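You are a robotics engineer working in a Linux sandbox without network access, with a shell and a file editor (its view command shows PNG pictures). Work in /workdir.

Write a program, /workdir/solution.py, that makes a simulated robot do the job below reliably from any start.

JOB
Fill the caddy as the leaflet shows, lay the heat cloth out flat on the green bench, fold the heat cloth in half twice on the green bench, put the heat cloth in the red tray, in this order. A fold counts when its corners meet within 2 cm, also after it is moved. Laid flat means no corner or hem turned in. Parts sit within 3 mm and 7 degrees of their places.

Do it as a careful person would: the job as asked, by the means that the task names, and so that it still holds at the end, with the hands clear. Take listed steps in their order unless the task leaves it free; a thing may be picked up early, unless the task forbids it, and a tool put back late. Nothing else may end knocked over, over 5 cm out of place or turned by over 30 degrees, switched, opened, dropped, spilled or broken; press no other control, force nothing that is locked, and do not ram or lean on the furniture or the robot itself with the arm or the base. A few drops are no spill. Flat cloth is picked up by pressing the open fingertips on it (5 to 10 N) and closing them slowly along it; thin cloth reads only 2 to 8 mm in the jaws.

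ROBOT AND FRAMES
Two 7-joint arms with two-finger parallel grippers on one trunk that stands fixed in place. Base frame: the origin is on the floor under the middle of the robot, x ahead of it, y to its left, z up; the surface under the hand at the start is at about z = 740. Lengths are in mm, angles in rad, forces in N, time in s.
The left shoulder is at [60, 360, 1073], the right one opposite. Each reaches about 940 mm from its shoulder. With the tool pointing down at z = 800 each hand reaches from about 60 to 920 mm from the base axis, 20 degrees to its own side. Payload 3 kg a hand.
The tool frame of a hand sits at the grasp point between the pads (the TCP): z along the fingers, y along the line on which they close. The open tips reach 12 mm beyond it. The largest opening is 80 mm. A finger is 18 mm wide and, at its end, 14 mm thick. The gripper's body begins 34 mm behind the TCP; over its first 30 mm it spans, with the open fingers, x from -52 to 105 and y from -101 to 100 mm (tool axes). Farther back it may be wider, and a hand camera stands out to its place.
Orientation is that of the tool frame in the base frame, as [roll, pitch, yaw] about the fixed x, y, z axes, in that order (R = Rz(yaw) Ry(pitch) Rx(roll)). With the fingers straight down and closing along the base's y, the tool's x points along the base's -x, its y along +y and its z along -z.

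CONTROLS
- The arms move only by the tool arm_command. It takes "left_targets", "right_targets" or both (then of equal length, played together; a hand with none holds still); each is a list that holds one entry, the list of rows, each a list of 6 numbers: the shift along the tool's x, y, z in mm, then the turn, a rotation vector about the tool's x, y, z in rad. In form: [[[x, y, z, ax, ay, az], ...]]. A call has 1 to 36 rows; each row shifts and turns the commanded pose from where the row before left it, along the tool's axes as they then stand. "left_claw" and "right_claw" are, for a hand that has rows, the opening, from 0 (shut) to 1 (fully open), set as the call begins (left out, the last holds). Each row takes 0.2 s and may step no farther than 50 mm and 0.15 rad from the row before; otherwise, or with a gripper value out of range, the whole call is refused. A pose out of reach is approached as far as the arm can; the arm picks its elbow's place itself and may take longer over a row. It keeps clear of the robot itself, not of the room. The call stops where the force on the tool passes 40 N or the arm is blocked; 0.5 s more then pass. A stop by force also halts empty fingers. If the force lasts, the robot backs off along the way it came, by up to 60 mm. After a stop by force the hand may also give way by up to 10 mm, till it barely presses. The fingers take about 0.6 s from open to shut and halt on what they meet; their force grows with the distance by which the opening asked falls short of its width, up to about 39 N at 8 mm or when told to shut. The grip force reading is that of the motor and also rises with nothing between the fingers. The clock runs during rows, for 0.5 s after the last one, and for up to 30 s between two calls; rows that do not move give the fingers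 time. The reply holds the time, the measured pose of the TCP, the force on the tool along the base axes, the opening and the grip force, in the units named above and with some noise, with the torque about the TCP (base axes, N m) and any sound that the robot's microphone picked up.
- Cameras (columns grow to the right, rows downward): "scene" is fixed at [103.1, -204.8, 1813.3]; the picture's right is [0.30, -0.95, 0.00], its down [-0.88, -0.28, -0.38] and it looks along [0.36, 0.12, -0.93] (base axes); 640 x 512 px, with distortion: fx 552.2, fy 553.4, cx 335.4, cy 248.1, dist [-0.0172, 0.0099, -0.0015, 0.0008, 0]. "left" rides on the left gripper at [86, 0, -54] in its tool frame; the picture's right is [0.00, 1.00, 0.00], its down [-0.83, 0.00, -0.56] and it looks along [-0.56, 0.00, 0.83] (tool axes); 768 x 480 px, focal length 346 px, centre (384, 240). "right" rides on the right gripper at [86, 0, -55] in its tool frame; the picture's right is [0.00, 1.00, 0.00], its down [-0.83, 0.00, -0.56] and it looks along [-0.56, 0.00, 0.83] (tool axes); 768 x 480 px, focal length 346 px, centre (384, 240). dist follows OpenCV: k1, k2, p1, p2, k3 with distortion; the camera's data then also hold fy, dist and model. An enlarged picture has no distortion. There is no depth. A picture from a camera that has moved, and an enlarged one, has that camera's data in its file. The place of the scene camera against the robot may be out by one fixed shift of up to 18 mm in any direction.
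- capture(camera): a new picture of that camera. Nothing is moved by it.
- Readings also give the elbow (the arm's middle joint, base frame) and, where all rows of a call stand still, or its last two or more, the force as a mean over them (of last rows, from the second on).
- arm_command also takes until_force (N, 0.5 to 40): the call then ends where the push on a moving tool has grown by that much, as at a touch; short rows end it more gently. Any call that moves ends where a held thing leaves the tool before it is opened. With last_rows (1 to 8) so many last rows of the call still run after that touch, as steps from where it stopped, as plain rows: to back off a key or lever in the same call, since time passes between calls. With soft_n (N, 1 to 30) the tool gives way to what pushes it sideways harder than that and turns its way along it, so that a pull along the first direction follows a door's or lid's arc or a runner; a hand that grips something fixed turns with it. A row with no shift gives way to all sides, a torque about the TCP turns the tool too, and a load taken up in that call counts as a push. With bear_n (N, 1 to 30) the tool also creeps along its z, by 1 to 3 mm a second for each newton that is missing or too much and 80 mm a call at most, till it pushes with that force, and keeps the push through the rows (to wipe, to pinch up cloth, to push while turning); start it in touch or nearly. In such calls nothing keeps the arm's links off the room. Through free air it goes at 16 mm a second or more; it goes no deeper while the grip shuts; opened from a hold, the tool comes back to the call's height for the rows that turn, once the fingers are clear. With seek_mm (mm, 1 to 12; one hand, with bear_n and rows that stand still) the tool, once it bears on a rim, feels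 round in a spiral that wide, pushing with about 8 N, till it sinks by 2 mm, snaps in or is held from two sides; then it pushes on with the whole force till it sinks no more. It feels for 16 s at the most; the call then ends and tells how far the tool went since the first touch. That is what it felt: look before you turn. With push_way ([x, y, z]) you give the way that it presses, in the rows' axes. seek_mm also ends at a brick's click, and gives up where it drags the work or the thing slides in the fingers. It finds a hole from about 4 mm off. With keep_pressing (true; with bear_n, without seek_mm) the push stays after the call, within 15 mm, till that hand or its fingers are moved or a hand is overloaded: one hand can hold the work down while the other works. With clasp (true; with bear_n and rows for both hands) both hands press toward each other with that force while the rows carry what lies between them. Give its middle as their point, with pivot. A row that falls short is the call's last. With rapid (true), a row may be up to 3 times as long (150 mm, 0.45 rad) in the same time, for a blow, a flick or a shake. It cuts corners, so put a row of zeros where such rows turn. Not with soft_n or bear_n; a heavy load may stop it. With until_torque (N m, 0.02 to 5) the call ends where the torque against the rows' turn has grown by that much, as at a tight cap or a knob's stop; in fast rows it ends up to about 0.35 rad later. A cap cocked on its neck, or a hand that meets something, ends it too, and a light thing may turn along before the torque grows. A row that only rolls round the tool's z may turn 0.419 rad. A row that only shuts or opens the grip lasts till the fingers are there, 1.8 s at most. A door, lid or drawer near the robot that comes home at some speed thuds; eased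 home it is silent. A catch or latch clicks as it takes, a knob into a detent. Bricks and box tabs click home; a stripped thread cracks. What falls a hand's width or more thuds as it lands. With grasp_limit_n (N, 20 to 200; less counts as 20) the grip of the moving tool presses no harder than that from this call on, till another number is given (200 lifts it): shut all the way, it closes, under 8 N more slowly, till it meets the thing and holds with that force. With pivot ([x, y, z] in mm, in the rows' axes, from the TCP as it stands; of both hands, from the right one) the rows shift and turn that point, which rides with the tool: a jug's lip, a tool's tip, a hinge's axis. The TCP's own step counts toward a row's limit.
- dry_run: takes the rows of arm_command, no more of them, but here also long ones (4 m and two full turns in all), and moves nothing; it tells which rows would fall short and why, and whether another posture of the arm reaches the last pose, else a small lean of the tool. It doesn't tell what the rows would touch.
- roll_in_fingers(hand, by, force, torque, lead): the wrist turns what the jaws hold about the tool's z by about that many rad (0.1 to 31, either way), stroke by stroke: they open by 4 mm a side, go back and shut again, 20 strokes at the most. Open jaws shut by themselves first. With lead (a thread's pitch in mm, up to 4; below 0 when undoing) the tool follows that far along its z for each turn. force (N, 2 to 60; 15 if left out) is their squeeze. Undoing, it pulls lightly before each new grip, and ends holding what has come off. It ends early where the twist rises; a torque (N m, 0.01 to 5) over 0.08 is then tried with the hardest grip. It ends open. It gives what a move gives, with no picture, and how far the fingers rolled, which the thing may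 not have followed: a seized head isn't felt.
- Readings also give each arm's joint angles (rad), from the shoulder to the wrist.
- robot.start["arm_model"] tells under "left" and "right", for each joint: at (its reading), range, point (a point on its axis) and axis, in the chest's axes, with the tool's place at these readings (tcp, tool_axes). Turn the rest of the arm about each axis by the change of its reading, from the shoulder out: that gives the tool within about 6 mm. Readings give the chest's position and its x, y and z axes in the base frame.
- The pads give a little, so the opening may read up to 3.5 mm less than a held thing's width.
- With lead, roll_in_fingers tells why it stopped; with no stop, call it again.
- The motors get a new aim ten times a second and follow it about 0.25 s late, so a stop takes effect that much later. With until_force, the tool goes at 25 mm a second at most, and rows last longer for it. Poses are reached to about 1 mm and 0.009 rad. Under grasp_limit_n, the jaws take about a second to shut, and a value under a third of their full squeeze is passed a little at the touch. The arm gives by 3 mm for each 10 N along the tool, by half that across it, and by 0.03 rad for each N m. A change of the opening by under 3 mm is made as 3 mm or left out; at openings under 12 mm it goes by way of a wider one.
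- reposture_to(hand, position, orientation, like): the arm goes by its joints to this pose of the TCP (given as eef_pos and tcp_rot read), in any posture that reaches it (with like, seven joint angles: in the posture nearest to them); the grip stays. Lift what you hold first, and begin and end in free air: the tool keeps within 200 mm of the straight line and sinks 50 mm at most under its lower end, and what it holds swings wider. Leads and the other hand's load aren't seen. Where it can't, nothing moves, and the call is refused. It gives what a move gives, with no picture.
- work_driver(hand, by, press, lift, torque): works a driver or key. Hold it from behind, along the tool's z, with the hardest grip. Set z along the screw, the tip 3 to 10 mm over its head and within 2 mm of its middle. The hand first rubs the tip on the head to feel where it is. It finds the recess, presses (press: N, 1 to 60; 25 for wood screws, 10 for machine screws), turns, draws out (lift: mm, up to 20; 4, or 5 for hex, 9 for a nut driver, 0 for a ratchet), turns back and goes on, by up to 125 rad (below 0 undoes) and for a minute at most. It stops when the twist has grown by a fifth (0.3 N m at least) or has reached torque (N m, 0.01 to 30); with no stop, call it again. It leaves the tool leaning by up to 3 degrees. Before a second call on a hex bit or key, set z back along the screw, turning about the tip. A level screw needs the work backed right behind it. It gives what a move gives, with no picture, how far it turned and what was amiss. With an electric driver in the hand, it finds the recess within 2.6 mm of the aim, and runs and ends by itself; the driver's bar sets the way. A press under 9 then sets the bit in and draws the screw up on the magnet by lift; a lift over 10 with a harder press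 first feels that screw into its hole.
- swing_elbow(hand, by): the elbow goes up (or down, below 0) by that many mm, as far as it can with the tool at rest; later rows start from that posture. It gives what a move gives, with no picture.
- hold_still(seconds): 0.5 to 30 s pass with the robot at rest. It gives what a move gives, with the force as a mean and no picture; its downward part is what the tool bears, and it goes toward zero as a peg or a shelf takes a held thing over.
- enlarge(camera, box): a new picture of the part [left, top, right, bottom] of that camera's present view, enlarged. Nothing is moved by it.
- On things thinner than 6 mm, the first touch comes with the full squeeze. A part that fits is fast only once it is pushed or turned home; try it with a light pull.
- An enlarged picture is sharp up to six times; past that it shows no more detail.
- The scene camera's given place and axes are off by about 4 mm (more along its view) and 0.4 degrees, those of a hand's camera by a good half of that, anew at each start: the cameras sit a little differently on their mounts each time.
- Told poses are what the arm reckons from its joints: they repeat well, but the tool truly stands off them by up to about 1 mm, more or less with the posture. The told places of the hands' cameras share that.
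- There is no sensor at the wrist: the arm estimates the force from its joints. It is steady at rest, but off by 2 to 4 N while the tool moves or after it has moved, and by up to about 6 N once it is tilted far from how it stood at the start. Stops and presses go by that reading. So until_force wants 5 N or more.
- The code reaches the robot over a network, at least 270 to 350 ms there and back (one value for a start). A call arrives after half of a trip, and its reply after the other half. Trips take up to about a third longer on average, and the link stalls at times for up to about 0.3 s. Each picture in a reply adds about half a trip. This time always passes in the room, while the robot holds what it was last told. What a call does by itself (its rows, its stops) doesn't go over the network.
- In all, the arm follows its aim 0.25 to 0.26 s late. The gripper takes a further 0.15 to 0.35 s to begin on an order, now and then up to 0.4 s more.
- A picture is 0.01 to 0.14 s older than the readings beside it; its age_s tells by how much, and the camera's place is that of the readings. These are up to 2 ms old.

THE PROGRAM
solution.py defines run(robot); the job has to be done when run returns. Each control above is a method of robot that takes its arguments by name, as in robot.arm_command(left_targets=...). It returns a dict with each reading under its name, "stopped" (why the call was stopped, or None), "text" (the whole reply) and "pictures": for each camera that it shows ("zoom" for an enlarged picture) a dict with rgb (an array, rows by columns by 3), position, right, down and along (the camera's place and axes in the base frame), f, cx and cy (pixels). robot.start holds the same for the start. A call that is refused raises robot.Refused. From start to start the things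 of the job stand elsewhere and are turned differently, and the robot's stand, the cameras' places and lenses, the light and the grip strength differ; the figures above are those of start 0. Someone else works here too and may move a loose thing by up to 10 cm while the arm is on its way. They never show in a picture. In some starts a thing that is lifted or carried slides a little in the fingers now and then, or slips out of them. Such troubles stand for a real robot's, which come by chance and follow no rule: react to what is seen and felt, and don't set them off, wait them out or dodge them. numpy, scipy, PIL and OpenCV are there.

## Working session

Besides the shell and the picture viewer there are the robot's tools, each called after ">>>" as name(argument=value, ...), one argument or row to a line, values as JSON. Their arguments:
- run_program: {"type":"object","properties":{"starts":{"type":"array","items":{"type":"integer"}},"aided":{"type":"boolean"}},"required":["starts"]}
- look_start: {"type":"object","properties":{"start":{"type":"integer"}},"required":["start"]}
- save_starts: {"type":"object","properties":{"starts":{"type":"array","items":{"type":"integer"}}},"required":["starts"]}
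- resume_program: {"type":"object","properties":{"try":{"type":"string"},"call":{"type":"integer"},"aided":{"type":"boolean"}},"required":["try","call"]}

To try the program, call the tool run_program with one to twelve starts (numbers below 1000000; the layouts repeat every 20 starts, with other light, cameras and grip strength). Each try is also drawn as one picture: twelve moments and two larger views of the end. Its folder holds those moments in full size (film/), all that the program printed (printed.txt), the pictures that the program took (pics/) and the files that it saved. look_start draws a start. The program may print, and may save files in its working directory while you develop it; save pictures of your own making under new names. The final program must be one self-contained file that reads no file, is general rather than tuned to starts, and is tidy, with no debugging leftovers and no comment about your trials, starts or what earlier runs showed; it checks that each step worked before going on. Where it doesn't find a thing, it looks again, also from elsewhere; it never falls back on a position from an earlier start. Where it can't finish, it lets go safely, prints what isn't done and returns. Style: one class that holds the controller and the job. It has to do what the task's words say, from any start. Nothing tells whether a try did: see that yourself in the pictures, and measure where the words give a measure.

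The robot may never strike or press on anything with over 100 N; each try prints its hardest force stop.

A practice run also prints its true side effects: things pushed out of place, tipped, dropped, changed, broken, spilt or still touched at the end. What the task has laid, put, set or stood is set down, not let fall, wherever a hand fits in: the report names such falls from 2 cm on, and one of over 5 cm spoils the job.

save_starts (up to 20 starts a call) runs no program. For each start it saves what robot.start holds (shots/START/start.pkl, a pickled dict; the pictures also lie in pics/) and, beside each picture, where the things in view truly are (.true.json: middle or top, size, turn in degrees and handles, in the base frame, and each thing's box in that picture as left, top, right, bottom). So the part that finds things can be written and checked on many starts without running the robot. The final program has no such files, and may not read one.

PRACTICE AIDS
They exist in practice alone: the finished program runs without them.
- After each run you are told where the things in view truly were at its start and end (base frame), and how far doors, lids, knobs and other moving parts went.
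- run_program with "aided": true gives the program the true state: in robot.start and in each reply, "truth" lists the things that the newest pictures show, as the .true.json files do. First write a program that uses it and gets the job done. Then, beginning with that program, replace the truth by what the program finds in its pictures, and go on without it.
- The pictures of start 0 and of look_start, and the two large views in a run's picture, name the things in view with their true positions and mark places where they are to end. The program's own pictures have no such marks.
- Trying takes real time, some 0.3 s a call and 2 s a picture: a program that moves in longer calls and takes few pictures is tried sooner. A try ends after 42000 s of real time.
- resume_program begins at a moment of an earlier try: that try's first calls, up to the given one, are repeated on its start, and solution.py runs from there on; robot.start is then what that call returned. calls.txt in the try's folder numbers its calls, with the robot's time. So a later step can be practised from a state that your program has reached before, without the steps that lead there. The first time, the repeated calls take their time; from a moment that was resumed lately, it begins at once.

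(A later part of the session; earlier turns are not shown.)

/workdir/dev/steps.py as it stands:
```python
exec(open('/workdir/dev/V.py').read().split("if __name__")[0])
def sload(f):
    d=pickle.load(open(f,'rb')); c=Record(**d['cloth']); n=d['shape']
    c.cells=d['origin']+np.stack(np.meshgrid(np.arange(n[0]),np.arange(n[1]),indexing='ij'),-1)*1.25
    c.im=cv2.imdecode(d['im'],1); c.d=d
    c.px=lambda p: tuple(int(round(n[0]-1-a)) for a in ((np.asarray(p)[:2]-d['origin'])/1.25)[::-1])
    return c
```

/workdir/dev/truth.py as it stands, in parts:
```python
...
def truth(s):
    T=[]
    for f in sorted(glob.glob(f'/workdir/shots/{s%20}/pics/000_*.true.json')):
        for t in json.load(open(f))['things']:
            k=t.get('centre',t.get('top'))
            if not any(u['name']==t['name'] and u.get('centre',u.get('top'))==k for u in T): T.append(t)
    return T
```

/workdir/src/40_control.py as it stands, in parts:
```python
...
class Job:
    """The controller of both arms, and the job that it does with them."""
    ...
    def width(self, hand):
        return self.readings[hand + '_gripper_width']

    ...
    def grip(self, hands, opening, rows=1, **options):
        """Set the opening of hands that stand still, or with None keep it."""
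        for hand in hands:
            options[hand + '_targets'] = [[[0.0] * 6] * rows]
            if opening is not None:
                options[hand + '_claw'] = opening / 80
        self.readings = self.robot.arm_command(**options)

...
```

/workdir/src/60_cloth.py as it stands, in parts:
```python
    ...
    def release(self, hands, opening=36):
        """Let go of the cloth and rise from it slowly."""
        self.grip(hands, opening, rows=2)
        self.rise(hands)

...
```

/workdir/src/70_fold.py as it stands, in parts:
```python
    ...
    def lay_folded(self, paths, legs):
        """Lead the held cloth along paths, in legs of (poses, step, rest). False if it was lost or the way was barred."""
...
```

```bash
cd /workdir && cat dev/lab_q.py dev/mq.sh dev/LL.sh dev/hooks.py dev/run_all.py src/final/run.py build.sh
```

```text
SRC='123'
def sload(f):
    d=pickle.load(open(f,'rb')); c=Record(**d['cloth']); n=d['shape']
    c.cells=d['origin']+np.stack(np.meshgrid(np.arange(n[0]),np.arange(n[1]),indexing='ij'),-1)*1.25
    return c
TWIST=0
def begin(job):
    import re
    n=os.getcwd().split('start')[-1]; d=f'/workdir/runs/{SRC}_start{n}'; L=open(d+'/log.txt').read()
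    m=re.search(r'halve to \[\s*(\S+)\s+(\S+)\s+([-\d.]+)\s*\] (\{.*\})',L); crease=float(m[3]); job.inner=eval(m[4])
    k=int(re.search(r'FOLDED 330.*\n\[\d+\] STEP (\d+)',L)[1]); cloth=sload(f'{d}/steps/{k:02d}.pkl')
    job.parking['right'][1]=-350; job.held=None
    middle,inward=side_toward(cloth,crease); tracks=drawing_tracks(job.bench[:,0].min(),job.tray_home,job.room_at)
    plan=job.approach(plan for lean in (22,11,33,0) for plan in quartering_plans(middle,inward,tracks,lean,job.obstacles())[:60] if not TWIST or plan.twist*TWIST>0)
    hand,=plan.poses; job.mark('lower',plan.poses[hand][3]-plan.paths[hand][2][3],plan)
    job.pinch(plan.poses,{hand:10},7); plan.hand=hand; plan.path=plan.paths[hand]; plan.front=job.bench[:,0].min()
    return plan
def tips(job,tag,n=1,wait=0):
    for i in range(n):
        X=_c4(job); I,B,A=job.inner,job.lower,{0,1,2,3}; order=[list(s)[0] for s in ((A-I)&B,I&B,I-B,A-I-B)]
        job.note(tag,X[order,0].astype(int),(X[order,2]-741).astype(int),job.pose('right')[0].round())
        if wait: job.robot.hold_still(seconds=wait)
def go(job,P,step,rest=0): return job.move({'right':np.atleast_2d(P)},step=step,rest=rest)
def run(robot):
    job=restore(robot,SRC); guarded(job,lambda job: exp(job,begin(job)))
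def station(q,ahead,rise):
    H=q.path[2].copy(); H[0]+=q.front+ahead-(H[:3]+orientation(H).apply(FINGERTIP))[0]; H[2]+=rise-265; return H
def partial(job,q,depth,back=30,last=290):
    r=213-depth
    go(job,station(q,-back,265),25,5); job.stack(q.paths,3)
    go(job,station(q,-back,r),15,1)
    R=np.hypot(back,r); a0=np.arctan2(r,-back)
    go(job,[station(q,R*np.cos(a),R*np.sin(a)) for a in np.linspace(a0,np.arcsin(16/R),7)[1:]],18); tips(job,'down')
    go(job,station(q,last,16),18); job.stack(q.paths,18)
def full(job,q,back=30):
    go(job,station(q,-back,265),25,5); job.stack(q.paths,3)
    go(job,station(q,-back,31),20); go(job,[station(q,15-back,16),station(q,290,16)],18); job.stack(q.paths,18)
def relift(job,q): go(job,[station(q,230,130),station(q,130,265)],18)
def zig(job,q,amp=30,drop=14,back=30,step=12):
    go(job,station(q,-back,265),25,5); job.stack(q.paths,3)
    go(job,[station(q,-back+amp*(-1)**i,r) for i,r in enumerate(np.arange(225,60,-drop))],step)
    go(job,station(q,-back,31),15); tips(job,'lowest'); go(job,[station(q,15-back,16),station(q,290,16)],18); job.stack(q.paths,18)

def st(job,q,tag,tw=1,rev=False,a=0,hang=False):
    X=_c4(job); I,B,A=job.inner,job.lower,{0,1,2,3}; order=[list(s)[0] for s in ((A-I)&B,I&B,I-B,A-I-B)][::-1 if rev else 1]
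    X=X[order]; d=max(norm(a-b) for a,b in combinations(X,2)); z=X[:,2]-741; tip=X[:,0]-job.pose('right')[0]; X=X-X[1]; tw=q.twist*(-1 if rev else 1)
    if hang: X[:,0]=X[:,2]
    job.note(tag,(-X[:,:2]@heading(a+tw)).round().astype(int),(-X[:,:2]@heading(a-tw)).round().astype(int),(tip if hang else z).astype(int),round(d),job.width('right'))
def turned_to(q,ahead,rise,yaw):
    return pose_with(FINGERTIP,np.r_[q.front+ahead,(q.path[2][:3]+orientation(q.path[2]).apply(FINGERTIP))[1],BENCH+rise],np.r_[0,0,0,yaw,q.path[2][4:]])
def draw(job,q,back=60,yaw=90,yaw2=None,last=270,rev=False,step=18):
    go(job,turned_to(q,-back,265,yaw),25,5); st(job,q,'hang',rev=rev,hang=True)
    go(job,turned_to(q,-back,31,yaw),20); go(job,[turned_to(q,15-back,16,yaw),turned_to(q,last,16,yaw2 or yaw)],step); st(job,q,'  drawn',rev=rev)
def up(job,q,yaw=90): go(job,[turned_to(q,220,130,yaw),turned_to(q,120,265,yaw)],18)
def peek(job,q,yaws=(90,135,180),rise=430):
    go(job,turned_to(q,150,rise,90),20,4); c=job.pose('right')[:3]-(0,0,120); ims=[]
    P=pose_with(job.cameras['left'].offset,np.r_[c[0]-60,c[1]+230,815],tool_pose((0,0),0,-75,-88)); job.travel('left',P,1000,80)
    for yaw in yaws:
        go(job,turned_to(q,150,rise,yaw),20,8); ims.append(job.look('left',job.pose('right')[:3]-(0,0,120),150).rgb[:,144:624])
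    job.travel('left',job.parking['left'],1000); go(job,turned_to(q,150,rise,90),20)
    cv2.imwrite('peek.png',np.hstack(ims)[...,::-1])
def tilt(q,ahead,rise,about_y=0,about_x=0,yaw=90):
    P=turned_to(q,ahead,rise,yaw); tip=P[:3]+orientation(P).apply(FINGERTIP)
    R=Rotation.from_euler('yx',[about_y,about_x],degrees=True)*orientation(P); e=(R*DOWN.inv()).as_euler('ZYX',degrees=True); e[0]=yaw+wrap(e[0]-yaw)
    return pose_with(FINGERTIP,tip,np.r_[0,0,0,e])
#!/bin/bash
cd /workdir; cat dev/lab_q.py - > dev/run_lab2.py; cp dev/run_lab2.py /tmp/lab_$(ls runs | tail -1).py; ./build.sh run_lab2
#!/bin/bash
cd /workdir; for d in $(ls runs | tail -${1:-1}); do echo "== $d"; grep -v "\] cloth \|\] end\|\] half" runs/$d/log.txt | sed 's/^\[[0-9]*\] //' | cut -c1-${2:-200}; done


# ---- dev hooks (not in the final file)
import os, pickle, time, traceback
np.set_printoptions(precision=2, suppress=True, linewidth=200)
def _note(self, *a):
    with open('log.txt', 'a') as f: f.write(f"[{self.readings['t']:.0f}] " + ' '.join(str(np.round(x, 2) if isinstance(x, (float, np.floating)) else x) for x in a).replace('array', '').replace('np.float64', '') + '\n')
Job.note = _note
def _trace(name, show=lambda s, r, a: ''):
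    f = getattr(Job, name)
    def g(self, *a, **k):
        r = f(self, *a, **k); t = show(self, r, a)
        if t is not None: self.note(name, t)
        return r
    setattr(Job, name, g)
def _odd(s, r, a):
    extra = [l for l in s.readings['text'].split('\n') if not l.startswith(('t:', 'left_', 'right_', 'stops so far', 'chest', 'left joints', 'right joints'))]
    if r is False and 'as much as was asked' not in str(extra): return (extra, [(h, s.pose(h).round(), np.atleast_2d(a[0][h])[-1].round()) for h in a[0]])
_trace('move', _odd)
_trace('can_follow', lambda s, r, a: None if r else 'no')
_trace('reset_posture')
_look = Job.look
def _keep(self, hand, *a, **k):
    v = _look(self, hand, *a, **k); self.nv = getattr(self, 'nv', 0) + 1
    os.makedirs('views', exist_ok=True)
    pickle.dump(dict(png=cv2.imencode('.png', v.rgb.astype(np.uint8))[1], hand=hand, told=v.told, focal=v.focal, centre=v.centre, cast=v.cast, err=self.cameras[hand].error,
                     pose=self.pose(hand), poses={h: self.pose(h) for h in SHOULDERS}, width=self.width(hand), t=self.readings['t'], truth=getattr(self.robot, 'last_truth', None),
                     known={k: getattr(self, k, None) for k in ('caddy', 'leaflet', 'bench', 'tray')}), open(f'views/{self.nv:03d}.pkl', 'wb'))
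    return v
Job.look = _keep
class Spy:
    def __init__(s, robot): s.r = robot; s.last_truth = None; s.Refused = robot.Refused; s.start = robot.start
    def __getattr__(s, n):
        f = getattr(s.r, n)
        def g(**k):
            r = f(**k)
            if n in ('capture', 'enlarge') and r.get('truth') is not None: s.last_truth = r['truth']
            return r
        return g
def ortho(cloth):
    pts = at(cloth.cells, BENCH + np.where(cloth.mask, cv2.GaussianBlur(cloth.heights, (0, 0), 2), 1.5))
    v = cloth.views[-1]; im = sample(v, v.rgb, pts); free = sample(v, v.free, pts) > 0.99
    for v in cloth.views[:-1]:
        im[~free] = sample(v, v.rgb, pts)[~free]; free |= sample(v, v.free, pts) > 0.99
    im = im * 170 / np.percentile(im[cloth.mask].max(-1), 80)
    return np.ascontiguousarray(np.clip(im, 0, 255).astype(np.uint8)[::-1, ::-1])
def _show(self, cloth, plan, tag=''):
    os.makedirs('steps', exist_ok=True); self.ns = getattr(self, 'ns', 0) + 1
    im = ortho(cloth); n = im.shape[0]
    px = lambda p: tuple(int(round(n - 1 - a)) for a in ((np.asarray(p)[:2] - cloth.cells[0, 0]) / 1.25)[::-1])
    truth = [t for t in (getattr(self.robot, 'last_truth', None) or []) if 'own_corners' in t]
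    pickle.dump(dict(cloth={k: v for k, v in vars(cloth).items() if k not in ('views', 'cells')}, origin=cloth.cells[0, 0], shape=cloth.cells.shape, im=cv2.imencode('.jpg', im, [1, 95])[1], truth=truth and truth[0],
                     plan=plan, view=self.nv, t=self.readings['t'], known={k: getattr(self, k, None) for k in ('caddy', 'leaflet', 'bench', 'tray', 'square')}), open(f'steps/{self.ns:02d}.pkl', 'wb'))
    for t in truth:
        for i, c in enumerate(t['own_corners']): cv2.circle(im, px(c), 3, (0, 255, 255), -1); cv2.putText(im, str(i), px(np.array(c[:2]) + (4, -4)), 0, 0.6, (0, 255, 255), 2)
    for hand, p in (plan.pinches.items() if plan else []):
        d = across(heading(p.along)) * p.opening / 2
        cv2.line(im, px(p.place - d), px(p.place + d), (255, 0, 255) if hand == 'left' else (255, 255, 0), 2)
    if hasattr(plan, 'track'):
        cv2.arrowedLine(im, px(plan.track[0]), px(plan.track[-1]), (255, 0, 255) if plan.hand == 'left' else (255, 255, 0), 2)
        for h, p in plan.pinches.items(): cv2.circle(im, px(p.place), 6, (255, 0, 255) if h == 'left' else (255, 255, 0), 1)
    cv2.putText(im, f"{self.ns} t{self.readings['t']:.0f} {cloth.share:.2f} {tag}", (4, 20), 0, 0.7, (255, 255, 255), 2)
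    cv2.imwrite(f'steps/{self.ns:02d}.png', im[..., ::-1])
    self.note('STEP', self.ns, truth and np.round(truth[0]['own_corners']).tolist(), plan and {h: (p.round(), round(plan.pinches[h].opening)) for h, p in plan.poses.items()})
Job.show = _show
def save_state(job): pickle.dump({k: v for k, v in vars(job).items() if k not in ('robot', 'readings')}, open('state.pkl', 'wb'))
def restore(robot, src):
    job = Job(Spy(robot)); n = os.getcwd().split('start')[-1]
    vars(job).update(pickle.load(open(f'/workdir/runs/{src}_start{n}/state.pkl', 'rb'))); job.nv = job.ns = 0; job.parking['right'][1] = max(job.tray[1] - 60, -480)
    return job
def guarded(job, f):
    try: f(job)
    except Unfinished as e: job.note('UNFINISHED', e)
    except Exception: job.note(traceback.format_exc()); print('CRASH')
    job.note('end')
def corners_now(job):
    job.robot.capture(camera='left')
    t = [t for t in job.robot.last_truth if 'own_corners' in t]
    return np.array(t[0]['own_corners']) if t else None
_trace('grip', lambda s, r, a: (s.readings['stopped'], [(h, s.pose(h)[:3], s.force(h), s.width(h)) for h in a[0]]) if s.readings['stopped'] else None)
def _truth(self):
    t = [t for t in (self.robot.capture(camera='scene').get('truth') or []) if 'own_corners' in t] if self.robot.start.get('truth') else []
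    if not t: return None
    c = np.array(t[0]['own_corners']); d = sorted(round(float(norm(a - b))) for a, b in combinations(c, 2))
    if d[-1] < 120 or d[1] < 60: return (c - c[0] * (1, 1, 0) - (0, 0, 741)).astype(int).tolist() if d[-1] < 120 else '', d[-1:] if d[-1] < 120 else d[:2]
    return c.astype(int).tolist(), d
Job.truth = _truth
def _c4(self):
    t = [t for t in (self.robot.capture(camera='scene').get('truth') or []) if 'own_corners' in t] if self.robot.start.get('truth') else []
    return np.array(t[0]['own_corners']) if t else None
def _mark(self, name, direction, plan=None):
    X = _c4(self); self.qplan = plan
    if X is not None: setattr(self, name, set(np.argsort(X[:, :2] @ heading(direction))[2:].tolist())); return getattr(self, name)
Job.mark = _mark
def _stack(self, paths, n):
    plan = getattr(self, 'qplan', None)
    if plan is None or n not in (3, 18, 26, 31): return
    X = _c4(self)
    if X is None: return
    I, B, A = self.inner, self.lower, {0, 1, 2, 3}
    try: order = [list(s)[0] for s in ((A - I) & B, I & B, I - B, A - I - B)]
    except IndexError: order = [0, 1, 2, 3]
    h, = paths; X = X[order]; d = max(norm(a - b) for a, b in combinations(X, 2)); z = X[:, 2] - 741; tip = X[:, 0] - self.pose(h)[0]; X = X - X[1]
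    a, tw = plan.place[2] * (n > 18), plan.twist
    if n == 3: X[:, 0] = X[:, 2]
    self.note('stack', {3: 'hang', 18: 'drawn', 26: 'arc', 31: 'bent'}[n], (-X[:, :2] @ heading(a + tw)).round().astype(int), (-X[:, :2] @ heading(a - tw)).round().astype(int), z.astype(int), round(d), self.width(h), tip.round() if n == 3 else '')
Job.stack = _stack
def _elbow(s, r, a):
    low = [(h, np.round(s.readings[h + '_elbow']), s.pose(h).round()) for h in a[0] if s.readings.get(h + '_elbow', [0, 0, 1e4])[2] < 1150]
    if low and s.readings['t'] > getattr(s, 'te', 0): s.te = s.readings['t'] + 30; return 'ELBOW', low
_trace('move', _elbow)
def _report(self, cloth, length, crease):
    corners, tips, _ = find_corners(cloth); sides = np.sort(side_lengths(corners)); loose = (corners - cloth.centre) @ heading(crease) < -55
    self.note('FOLDED', length, is_folded(cloth, length, crease), sides.round(), norm(tips - corners)[loose].round(), self.truth()); self.show(cloth, None, f'{sides.round()}')
Job.report = _report
LIMIT = 2000
_see = Job.see_cloth
def _limited(self, place):
    if self.readings['t'] > LIMIT + getattr(self, 'grace', 0): raise Unfinished('dev time limit')
    return _see(self, place)
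Job.see_cloth = _limited
_fs = Job.fold_and_stow
def _graced(self, cloth):
    self.grace = 500; r = _fs(self, cloth); self.grace = 0; return r
Job.fold_and_stow = _graced
def body(job):
    try:
        job.fill_caddy(); save_state(job); job.note('CADDY DONE')
        job.tidy_cloth(); job.note('ALL DONE')
    finally: job.clear_hands()
def run(robot): guarded(Job(Spy(robot)), body)

    def work(self):
        """Do the steps of the job in their order. If one fails, say what is left undone."""
        steps = {'fill the caddy': self.fill_caddy, 'lay out, fold and put away the cloth': self.tidy_cloth}
        try:
            for name, step in list(steps.items()):
                step()
                del steps[name]
        except (Unfinished, self.robot.Refused) as trouble:
            print(f'Not done: {"; ".join(steps)} ({trouble}).')
        finally:
            try:
                self.clear_hands()
            except (Unfinished, self.robot.Refused) as trouble:
                print(f'Not done: clear the hands ({trouble}).')


def run(robot):
    Job(robot).work()
#!/bin/bash
# build.sh [dev-run-file]
cd /workdir
if [ -n "$1" ]; then cat src/*.py dev/hooks.py dev/$1.py > solution.py
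else cat src/*.py src/final/run.py | grep -vE '^\s*(self\.(note|show|stack|report)\(|save_state\(|cloth\.views = )' | sed 's/for attempt in range/for _ in range/' > solution.py; fi
python -m py_compile solution.py && wc -l solution.py
```

```bash
cd /workdir && dev/mq.sh <<'E'
def _soft(self, hands):
    self.grip(hands, 4.6, rows=4); self.note('soft', [(self.width(h), self.readings[h + '_finger_force']) for h in hands])
Job.shut=_soft
def exp(job,q):
    job.note('twist',q.twist,q.poses[q.hand].round(),q.front)
    p={q.hand:q.path}
    job.lay_folded(p, ((2, 15, 0), (1, 25, 6), (13, 12, 0), (2, 18, 0), (8, 14, 0), (5, 4, 3)))
    job.release([q.hand],18); job.note('quartered',job.truth())
E
```

```text
2332 solution.py
```

>>> resume_program(
  try="123_start201",
  call=292,
  aided=true,
)

```text
start 201: the program ran to its end; ended at 734 s after 28 calls; force stops 0; side effects: kit tray was pushed out of place; picture: runs/129_start201/film.png
truly, at the start (base frame, mm): wooden caddy middle [622.0, 442.0, 757.0], turned 170.0 degrees; green stringer tube middle [615.0, 309.0, 797.0], turned -89.0 degrees; red stringer tube middle [674.0, 297.0, 797.0], turned -68.0 degrees; blue stringer tube middle [591.0, 164.0, 797.0], turned -65.0 degrees; black stringer tube middle [718.0, 58.0, 797.0], turned -79.0 degrees; short candle middle [504.0, 272.0, 779.0], turned -123.0 degrees; short candle middle [383.0, 342.0, 779.0], turned -121.0 degrees; candle block middle [603.0, 235.0, 765.0], turned 101.0 degrees; glue bottle middle [425.0, 175.0, 784.0], turned -49.0 degrees; heat cloth middle [546.0, -106.0, 760.0], its own corners [[539.0, -5.0, 741.0], [491.0, -136.0, 753.0], [505.0, -260.0, 762.0], [667.0, -60.0, 741.0]], 37% lying open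; green bench top [670.0, -57.0, 740.0], turned 90.0 degrees; kit tray top [540.0, -435.0, 744.0], turned -90.0 degrees; red tray middle [540.0, -435.0, 755.0], turned -90.0 degrees; leaflet middle [867.0, 215.0, 873.0], turned -89.0 degrees
truly, at the end (base frame, mm): wooden caddy middle [625.0, 442.0, 757.0], turned 169.0 degrees; green stringer tube middle [557.0, 426.0, 805.0], turned -90.0 degrees; red stringer tube middle [682.0, 403.0, 805.0], turned -68.0 degrees; blue stringer tube middle [599.0, 418.0, 805.0], turned -65.0 degrees; black stringer tube middle [640.0, 412.0, 805.0], turned -80.0 degrees; short candle middle [649.0, 466.0, 787.0], turned -101.0 degrees; short candle middle [690.0, 459.0, 787.0], turned -116.0 degrees; candle block middle [612.0, 474.0, 773.0], turned 170.0 degrees; glue bottle middle [572.0, 482.0, 792.0], turned -50.0 degrees; heat cloth middle [606.0, -162.0, 743.0], its own corners [[591.0, -51.0, 745.0], [582.0, -50.0, 744.0], [596.0, -52.0, 742.0], [598.0, -50.0, 741.0]], 27% lying open; green bench top [670.0, -57.0, 740.0], turned 90.0 degrees; kit tray top [541.0, -523.0, 744.0], turned -90.0 degrees; red tray middle [541.0, -523.0, 755.0], turned -90.0 degrees
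```

>>> resume_program(
  try="123_start204",
  call=270,
  aided=true,
)

```text
start 204: the program ran to its end; ended at 690 s after 28 calls; force stops 1, the hardest at 62 N; side effects: kit tray was pushed out of place; picture: runs/130_start204/film.png
truly, at the start (base frame, mm): wooden caddy middle [451.0, 182.0, 757.0], turned 85.0 degrees; green stringer tube middle [710.0, 236.0, 797.0], turned -69.0 degrees; red stringer tube middle [616.0, 190.0, 797.0], turned -118.0 degrees; blue stringer tube middle [639.0, 237.0, 797.0], turned -107.0 degrees; black stringer tube middle [556.0, 89.0, 797.0], turned -58.0 degrees; short candle middle [382.0, 335.0, 779.0], turned -106.0 degrees; short candle middle [522.0, 311.0, 779.0], turned -74.0 degrees; candle block middle [358.0, 236.0, 765.0], turned 84.0 degrees; glue bottle middle [470.0, 465.0, 784.0], turned 47.0 degrees; heat cloth middle [550.0, -50.0, 760.0], its own corners [[518.0, 44.0, 748.0], [477.0, -81.0, 742.0], [569.0, -206.0, 741.0], [650.0, 25.0, 741.0]], 32% lying open; green bench top [670.0, -57.0, 740.0], turned 90.0 degrees; kit tray top [540.0, -435.0, 744.0], turned -90.0 degrees; red tray middle [540.0, -435.0, 755.0], turned -90.0 degrees; leaflet middle [847.0, 226.0, 873.0], turned -92.0 degrees
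truly, at the end (base frame, mm): wooden caddy middle [453.0, 182.0, 757.0], turned 83.0 degrees; green stringer tube middle [432.0, 247.0, 805.0], turned -71.0 degrees; red stringer tube middle [417.0, 123.0, 805.0], turned -119.0 degrees; blue stringer tube middle [427.0, 207.0, 805.0], turned -108.0 degrees; black stringer tube middle [423.0, 164.0, 805.0], turned -60.0 degrees; short candle middle [478.0, 160.0, 787.0], turned -136.0 degrees; short candle middle [474.0, 119.0, 787.0], turned -75.0 degrees; candle block middle [483.0, 197.0, 773.0], turned 84.0 degrees; glue bottle middle [488.0, 238.0, 792.0], turned 47.0 degrees; heat cloth middle [632.0, -163.0, 745.0], its own corners [[619.0, -54.0, 743.0], [631.0, -57.0, 745.0], [603.0, -55.0, 747.0], [617.0, -51.0, 745.0]], 26% lying open; green bench top [670.0, -57.0, 740.0], turned 90.0 degrees; kit tray top [541.0, -523.0, 744.0], turned -90.0 degrees; red tray middle [541.0, -523.0, 755.0], turned -90.0 degrees
```

>>> resume_program(
  try="123_start207",
  call=304,
  aided=true,
)

```text
start 207: the program ran to its end; ended at 762 s after 30 calls; force stops 1, the hardest at 52 N; side effects: kit tray was pushed out of place; picture: runs/131_start207/film.png
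truly, at the start (base frame, mm): wooden caddy middle [425.0, 160.0, 757.0], turned -64.0 degrees; green stringer tube middle [485.0, 374.0, 797.0], turned -62.0 degrees; red stringer tube middle [593.0, 285.0, 797.0], turned -114.0 degrees; blue stringer tube middle [574.0, 229.0, 797.0], turned -60.0 degrees; black stringer tube middle [553.0, 113.0, 797.0], turned -92.0 degrees; short candle middle [424.0, 359.0, 779.0], turned -79.0 degrees; short candle middle [279.0, 314.0, 779.0], turned -125.0 degrees; candle block middle [618.0, 75.0, 765.0], turned 82.0 degrees; glue bottle middle [507.0, 304.0, 784.0], turned 15.0 degrees; heat cloth middle [498.0, -114.0, 763.0], its own corners [[503.0, -33.0, 741.0], [423.0, -134.0, 741.0], [492.0, -257.0, 741.0], [569.0, -38.0, 741.0]], 26% lying open; green bench top [570.0, -57.0, 740.0], turned 90.0 degrees; kit tray top [440.0, -435.0, 744.0], turned -90.0 degrees; leaflet middle [774.0, 292.0, 873.0], turned -85.0 degrees; red tray middle [440.0, -435.0, 755.0], turned -90.0 degrees
truly, at the end (base frame, mm): wooden caddy middle [422.0, 165.0, 757.0], turned -65.0 degrees; green stringer tube middle [474.0, 120.0, 805.0], turned -63.0 degrees; red stringer tube middle [421.0, 234.0, 805.0], turned -113.0 degrees; blue stringer tube middle [456.0, 158.0, 805.0], turned -60.0 degrees; black stringer tube middle [438.0, 195.0, 805.0], turned -92.0 degrees; short candle middle [389.0, 170.0, 787.0], turned -119.0 degrees; short candle middle [372.0, 207.0, 787.0], turned 141.0 degrees; candle block middle [404.0, 136.0, 773.0], turned 115.0 degrees; glue bottle middle [422.0, 100.0, 792.0], turned 15.0 degrees; heat cloth middle [534.0, -163.0, 744.0], its own corners [[522.0, -51.0, 741.0], [523.0, -55.0, 753.0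], [514.0, -53.0, 748.0], [510.0, -53.0, 748.0]], 26% lying open; green bench top [570.0, -57.0, 740.0], turned 90.0 degrees; red tray middle [441.0, -523.0, 755.0], turned -90.0 degrees; leaflet middle [774.0, 292.0, 873.0], turned -85.0 degrees
```

```bash
cd /workdir && dev/LL.sh 3; for s in 201 204 207; do grep -h "stack\|quartered" runs/123_start$s/log.txt | head -5; done
```

```text
== 129_start201
soft [(5.5, 2.7)]
twist 45.0 [422. -74. 755.  -1. -22.   0.] 325.0
stack hang [-19   0  -3 -22] [13  0 13 26] [56 52 45 49] 36 5.3 [21. 23. 16. 13.]
stack drawn [-1  0 12  4] [ 4  0 -5  0] [0 2 2 3] 15 4.8 
stack arc [-1  0 13  4] [ 3  0 -4 -1] [0 2 2 4] 15 5.1 
stack bent [-2  0 14  4] [ 3  0 -4 -1] [0 2 2 4] 17 5.1 
quartered ([[0, 0, 4], [-9, 1, 3], [5, -1, 1], [7, 1, 0]], [16])
== 130_start204
soft [(4.8, 1.3)]
twist 45.0 [ 640. -153.  755.  180.  -22.    0.] 325.0
stack hang [-13   0  13 -10] [  6   0 -16  -3] [51 46 48 55] 35 4.5 [  5.   4.  -3. -18.]
stack drawn [ -3   0   9 -15] [ -1   0 -12   2] [ 3  7 10  5] 28 4.8 
stack arc [ -2   0  11 -15] [ -1   0 -10   1] [2 5 8 4] 28 5.0 
stack bent [ -3   0  11 -15] [ -2   0 -11   0] [2 4 5 4] 29 4.9 
quartered ([[0, 0, 2], [12, -3, 4], [-16, -1, 6], [-2, 3, 4]], [28])
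== 131_start207
soft [(5.3, 3.8)]
twist 45.0 [ 615. -107.  755.  199.  -22.    0.] 225.0
stack hang [-14   0   6  -9] [11  0 -7 -1] [49 47 48 54] 33 4.8 [-14. -22. -32. -34.]
stack drawn [ -8   0  -4 -11] [8 0 2 6] [ 0  7  7 12] 14 4.8 
stack arc [ -9   0  -4 -13] [6 0 2 4] [ 0  7  7 13] 14 5.3 
stack bent [-10   0  -4 -12] [6 0 1 3] [ 0  7  7 13] 14 5.1 
quartered ([[0, 0, 0], [1, -4, 12], [-8, -2, 7], [-12, -2, 7]], [14])
[703] stack hang [-18   0  11 -12] [ 9  0 -8 12] [57 51 49 51] 36 3.3 [ -5. -10. -20. -22.]
[716] stack drawn [  4   0  17 -11] [ -1   0 -11  15] [1 2 5 0] 38 3.3 
[721] stack arc [  4   0  17 -12] [  0   0 -10  15] [1 3 5 0] 39 3.1 
[725] stack bent [ 4  0 16 -9] [ -2   0 -12  15] [1 2 5 0] 37 3.1 
[732] quartered ([[0, 0, 0], [-34, -14, 5], [-15, -11, 2], [-19, -10, 1]], [37])
[659] stack hang [-13   0  -1 -16] [11  0  1  9] [53 52 52 57] 34 3.2 [26. 20. 15. -8.]
[671] stack drawn [  4   0  -6 -25] [-9  0  4 12] [5 4 5 0] 36 3.4 
[677] stack arc [  2   0  -5 -25] [-9  0  5 13] [3 3 4 0] 35 3.2 
[681] stack bent [  2   0  -5 -24] [-9  0  5 12] [4 5 5 0] 34 3.2 
[692] quartered ([[0, 0, 2], [32, 7, 0], [12, 9, 5], [5, 7, 4]], [33])
[722] stack hang [ -8   0   1 -16] [ 9  0 -3  8] [47 48 49 53] 23 3.5 [ 8.  6. -8. -8.]
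[745] stack drawn [ 13   0  -2 -10] [-11   0   2   4] [0 9 8 6] 28 3.5 
[750] stack arc [ 12   0  -3 -11] [-12   0   4   5] [0 9 7 5] 29 3.5 
[754] stack bent [ 12   0  -3 -10] [-12   0   4   5] [0 9 8 7] 29 3.5 
[760] quartered ([[0, 0, 0], [30, 8, 5], [22, 10, 6], [18, 9, 8]], [31])
```

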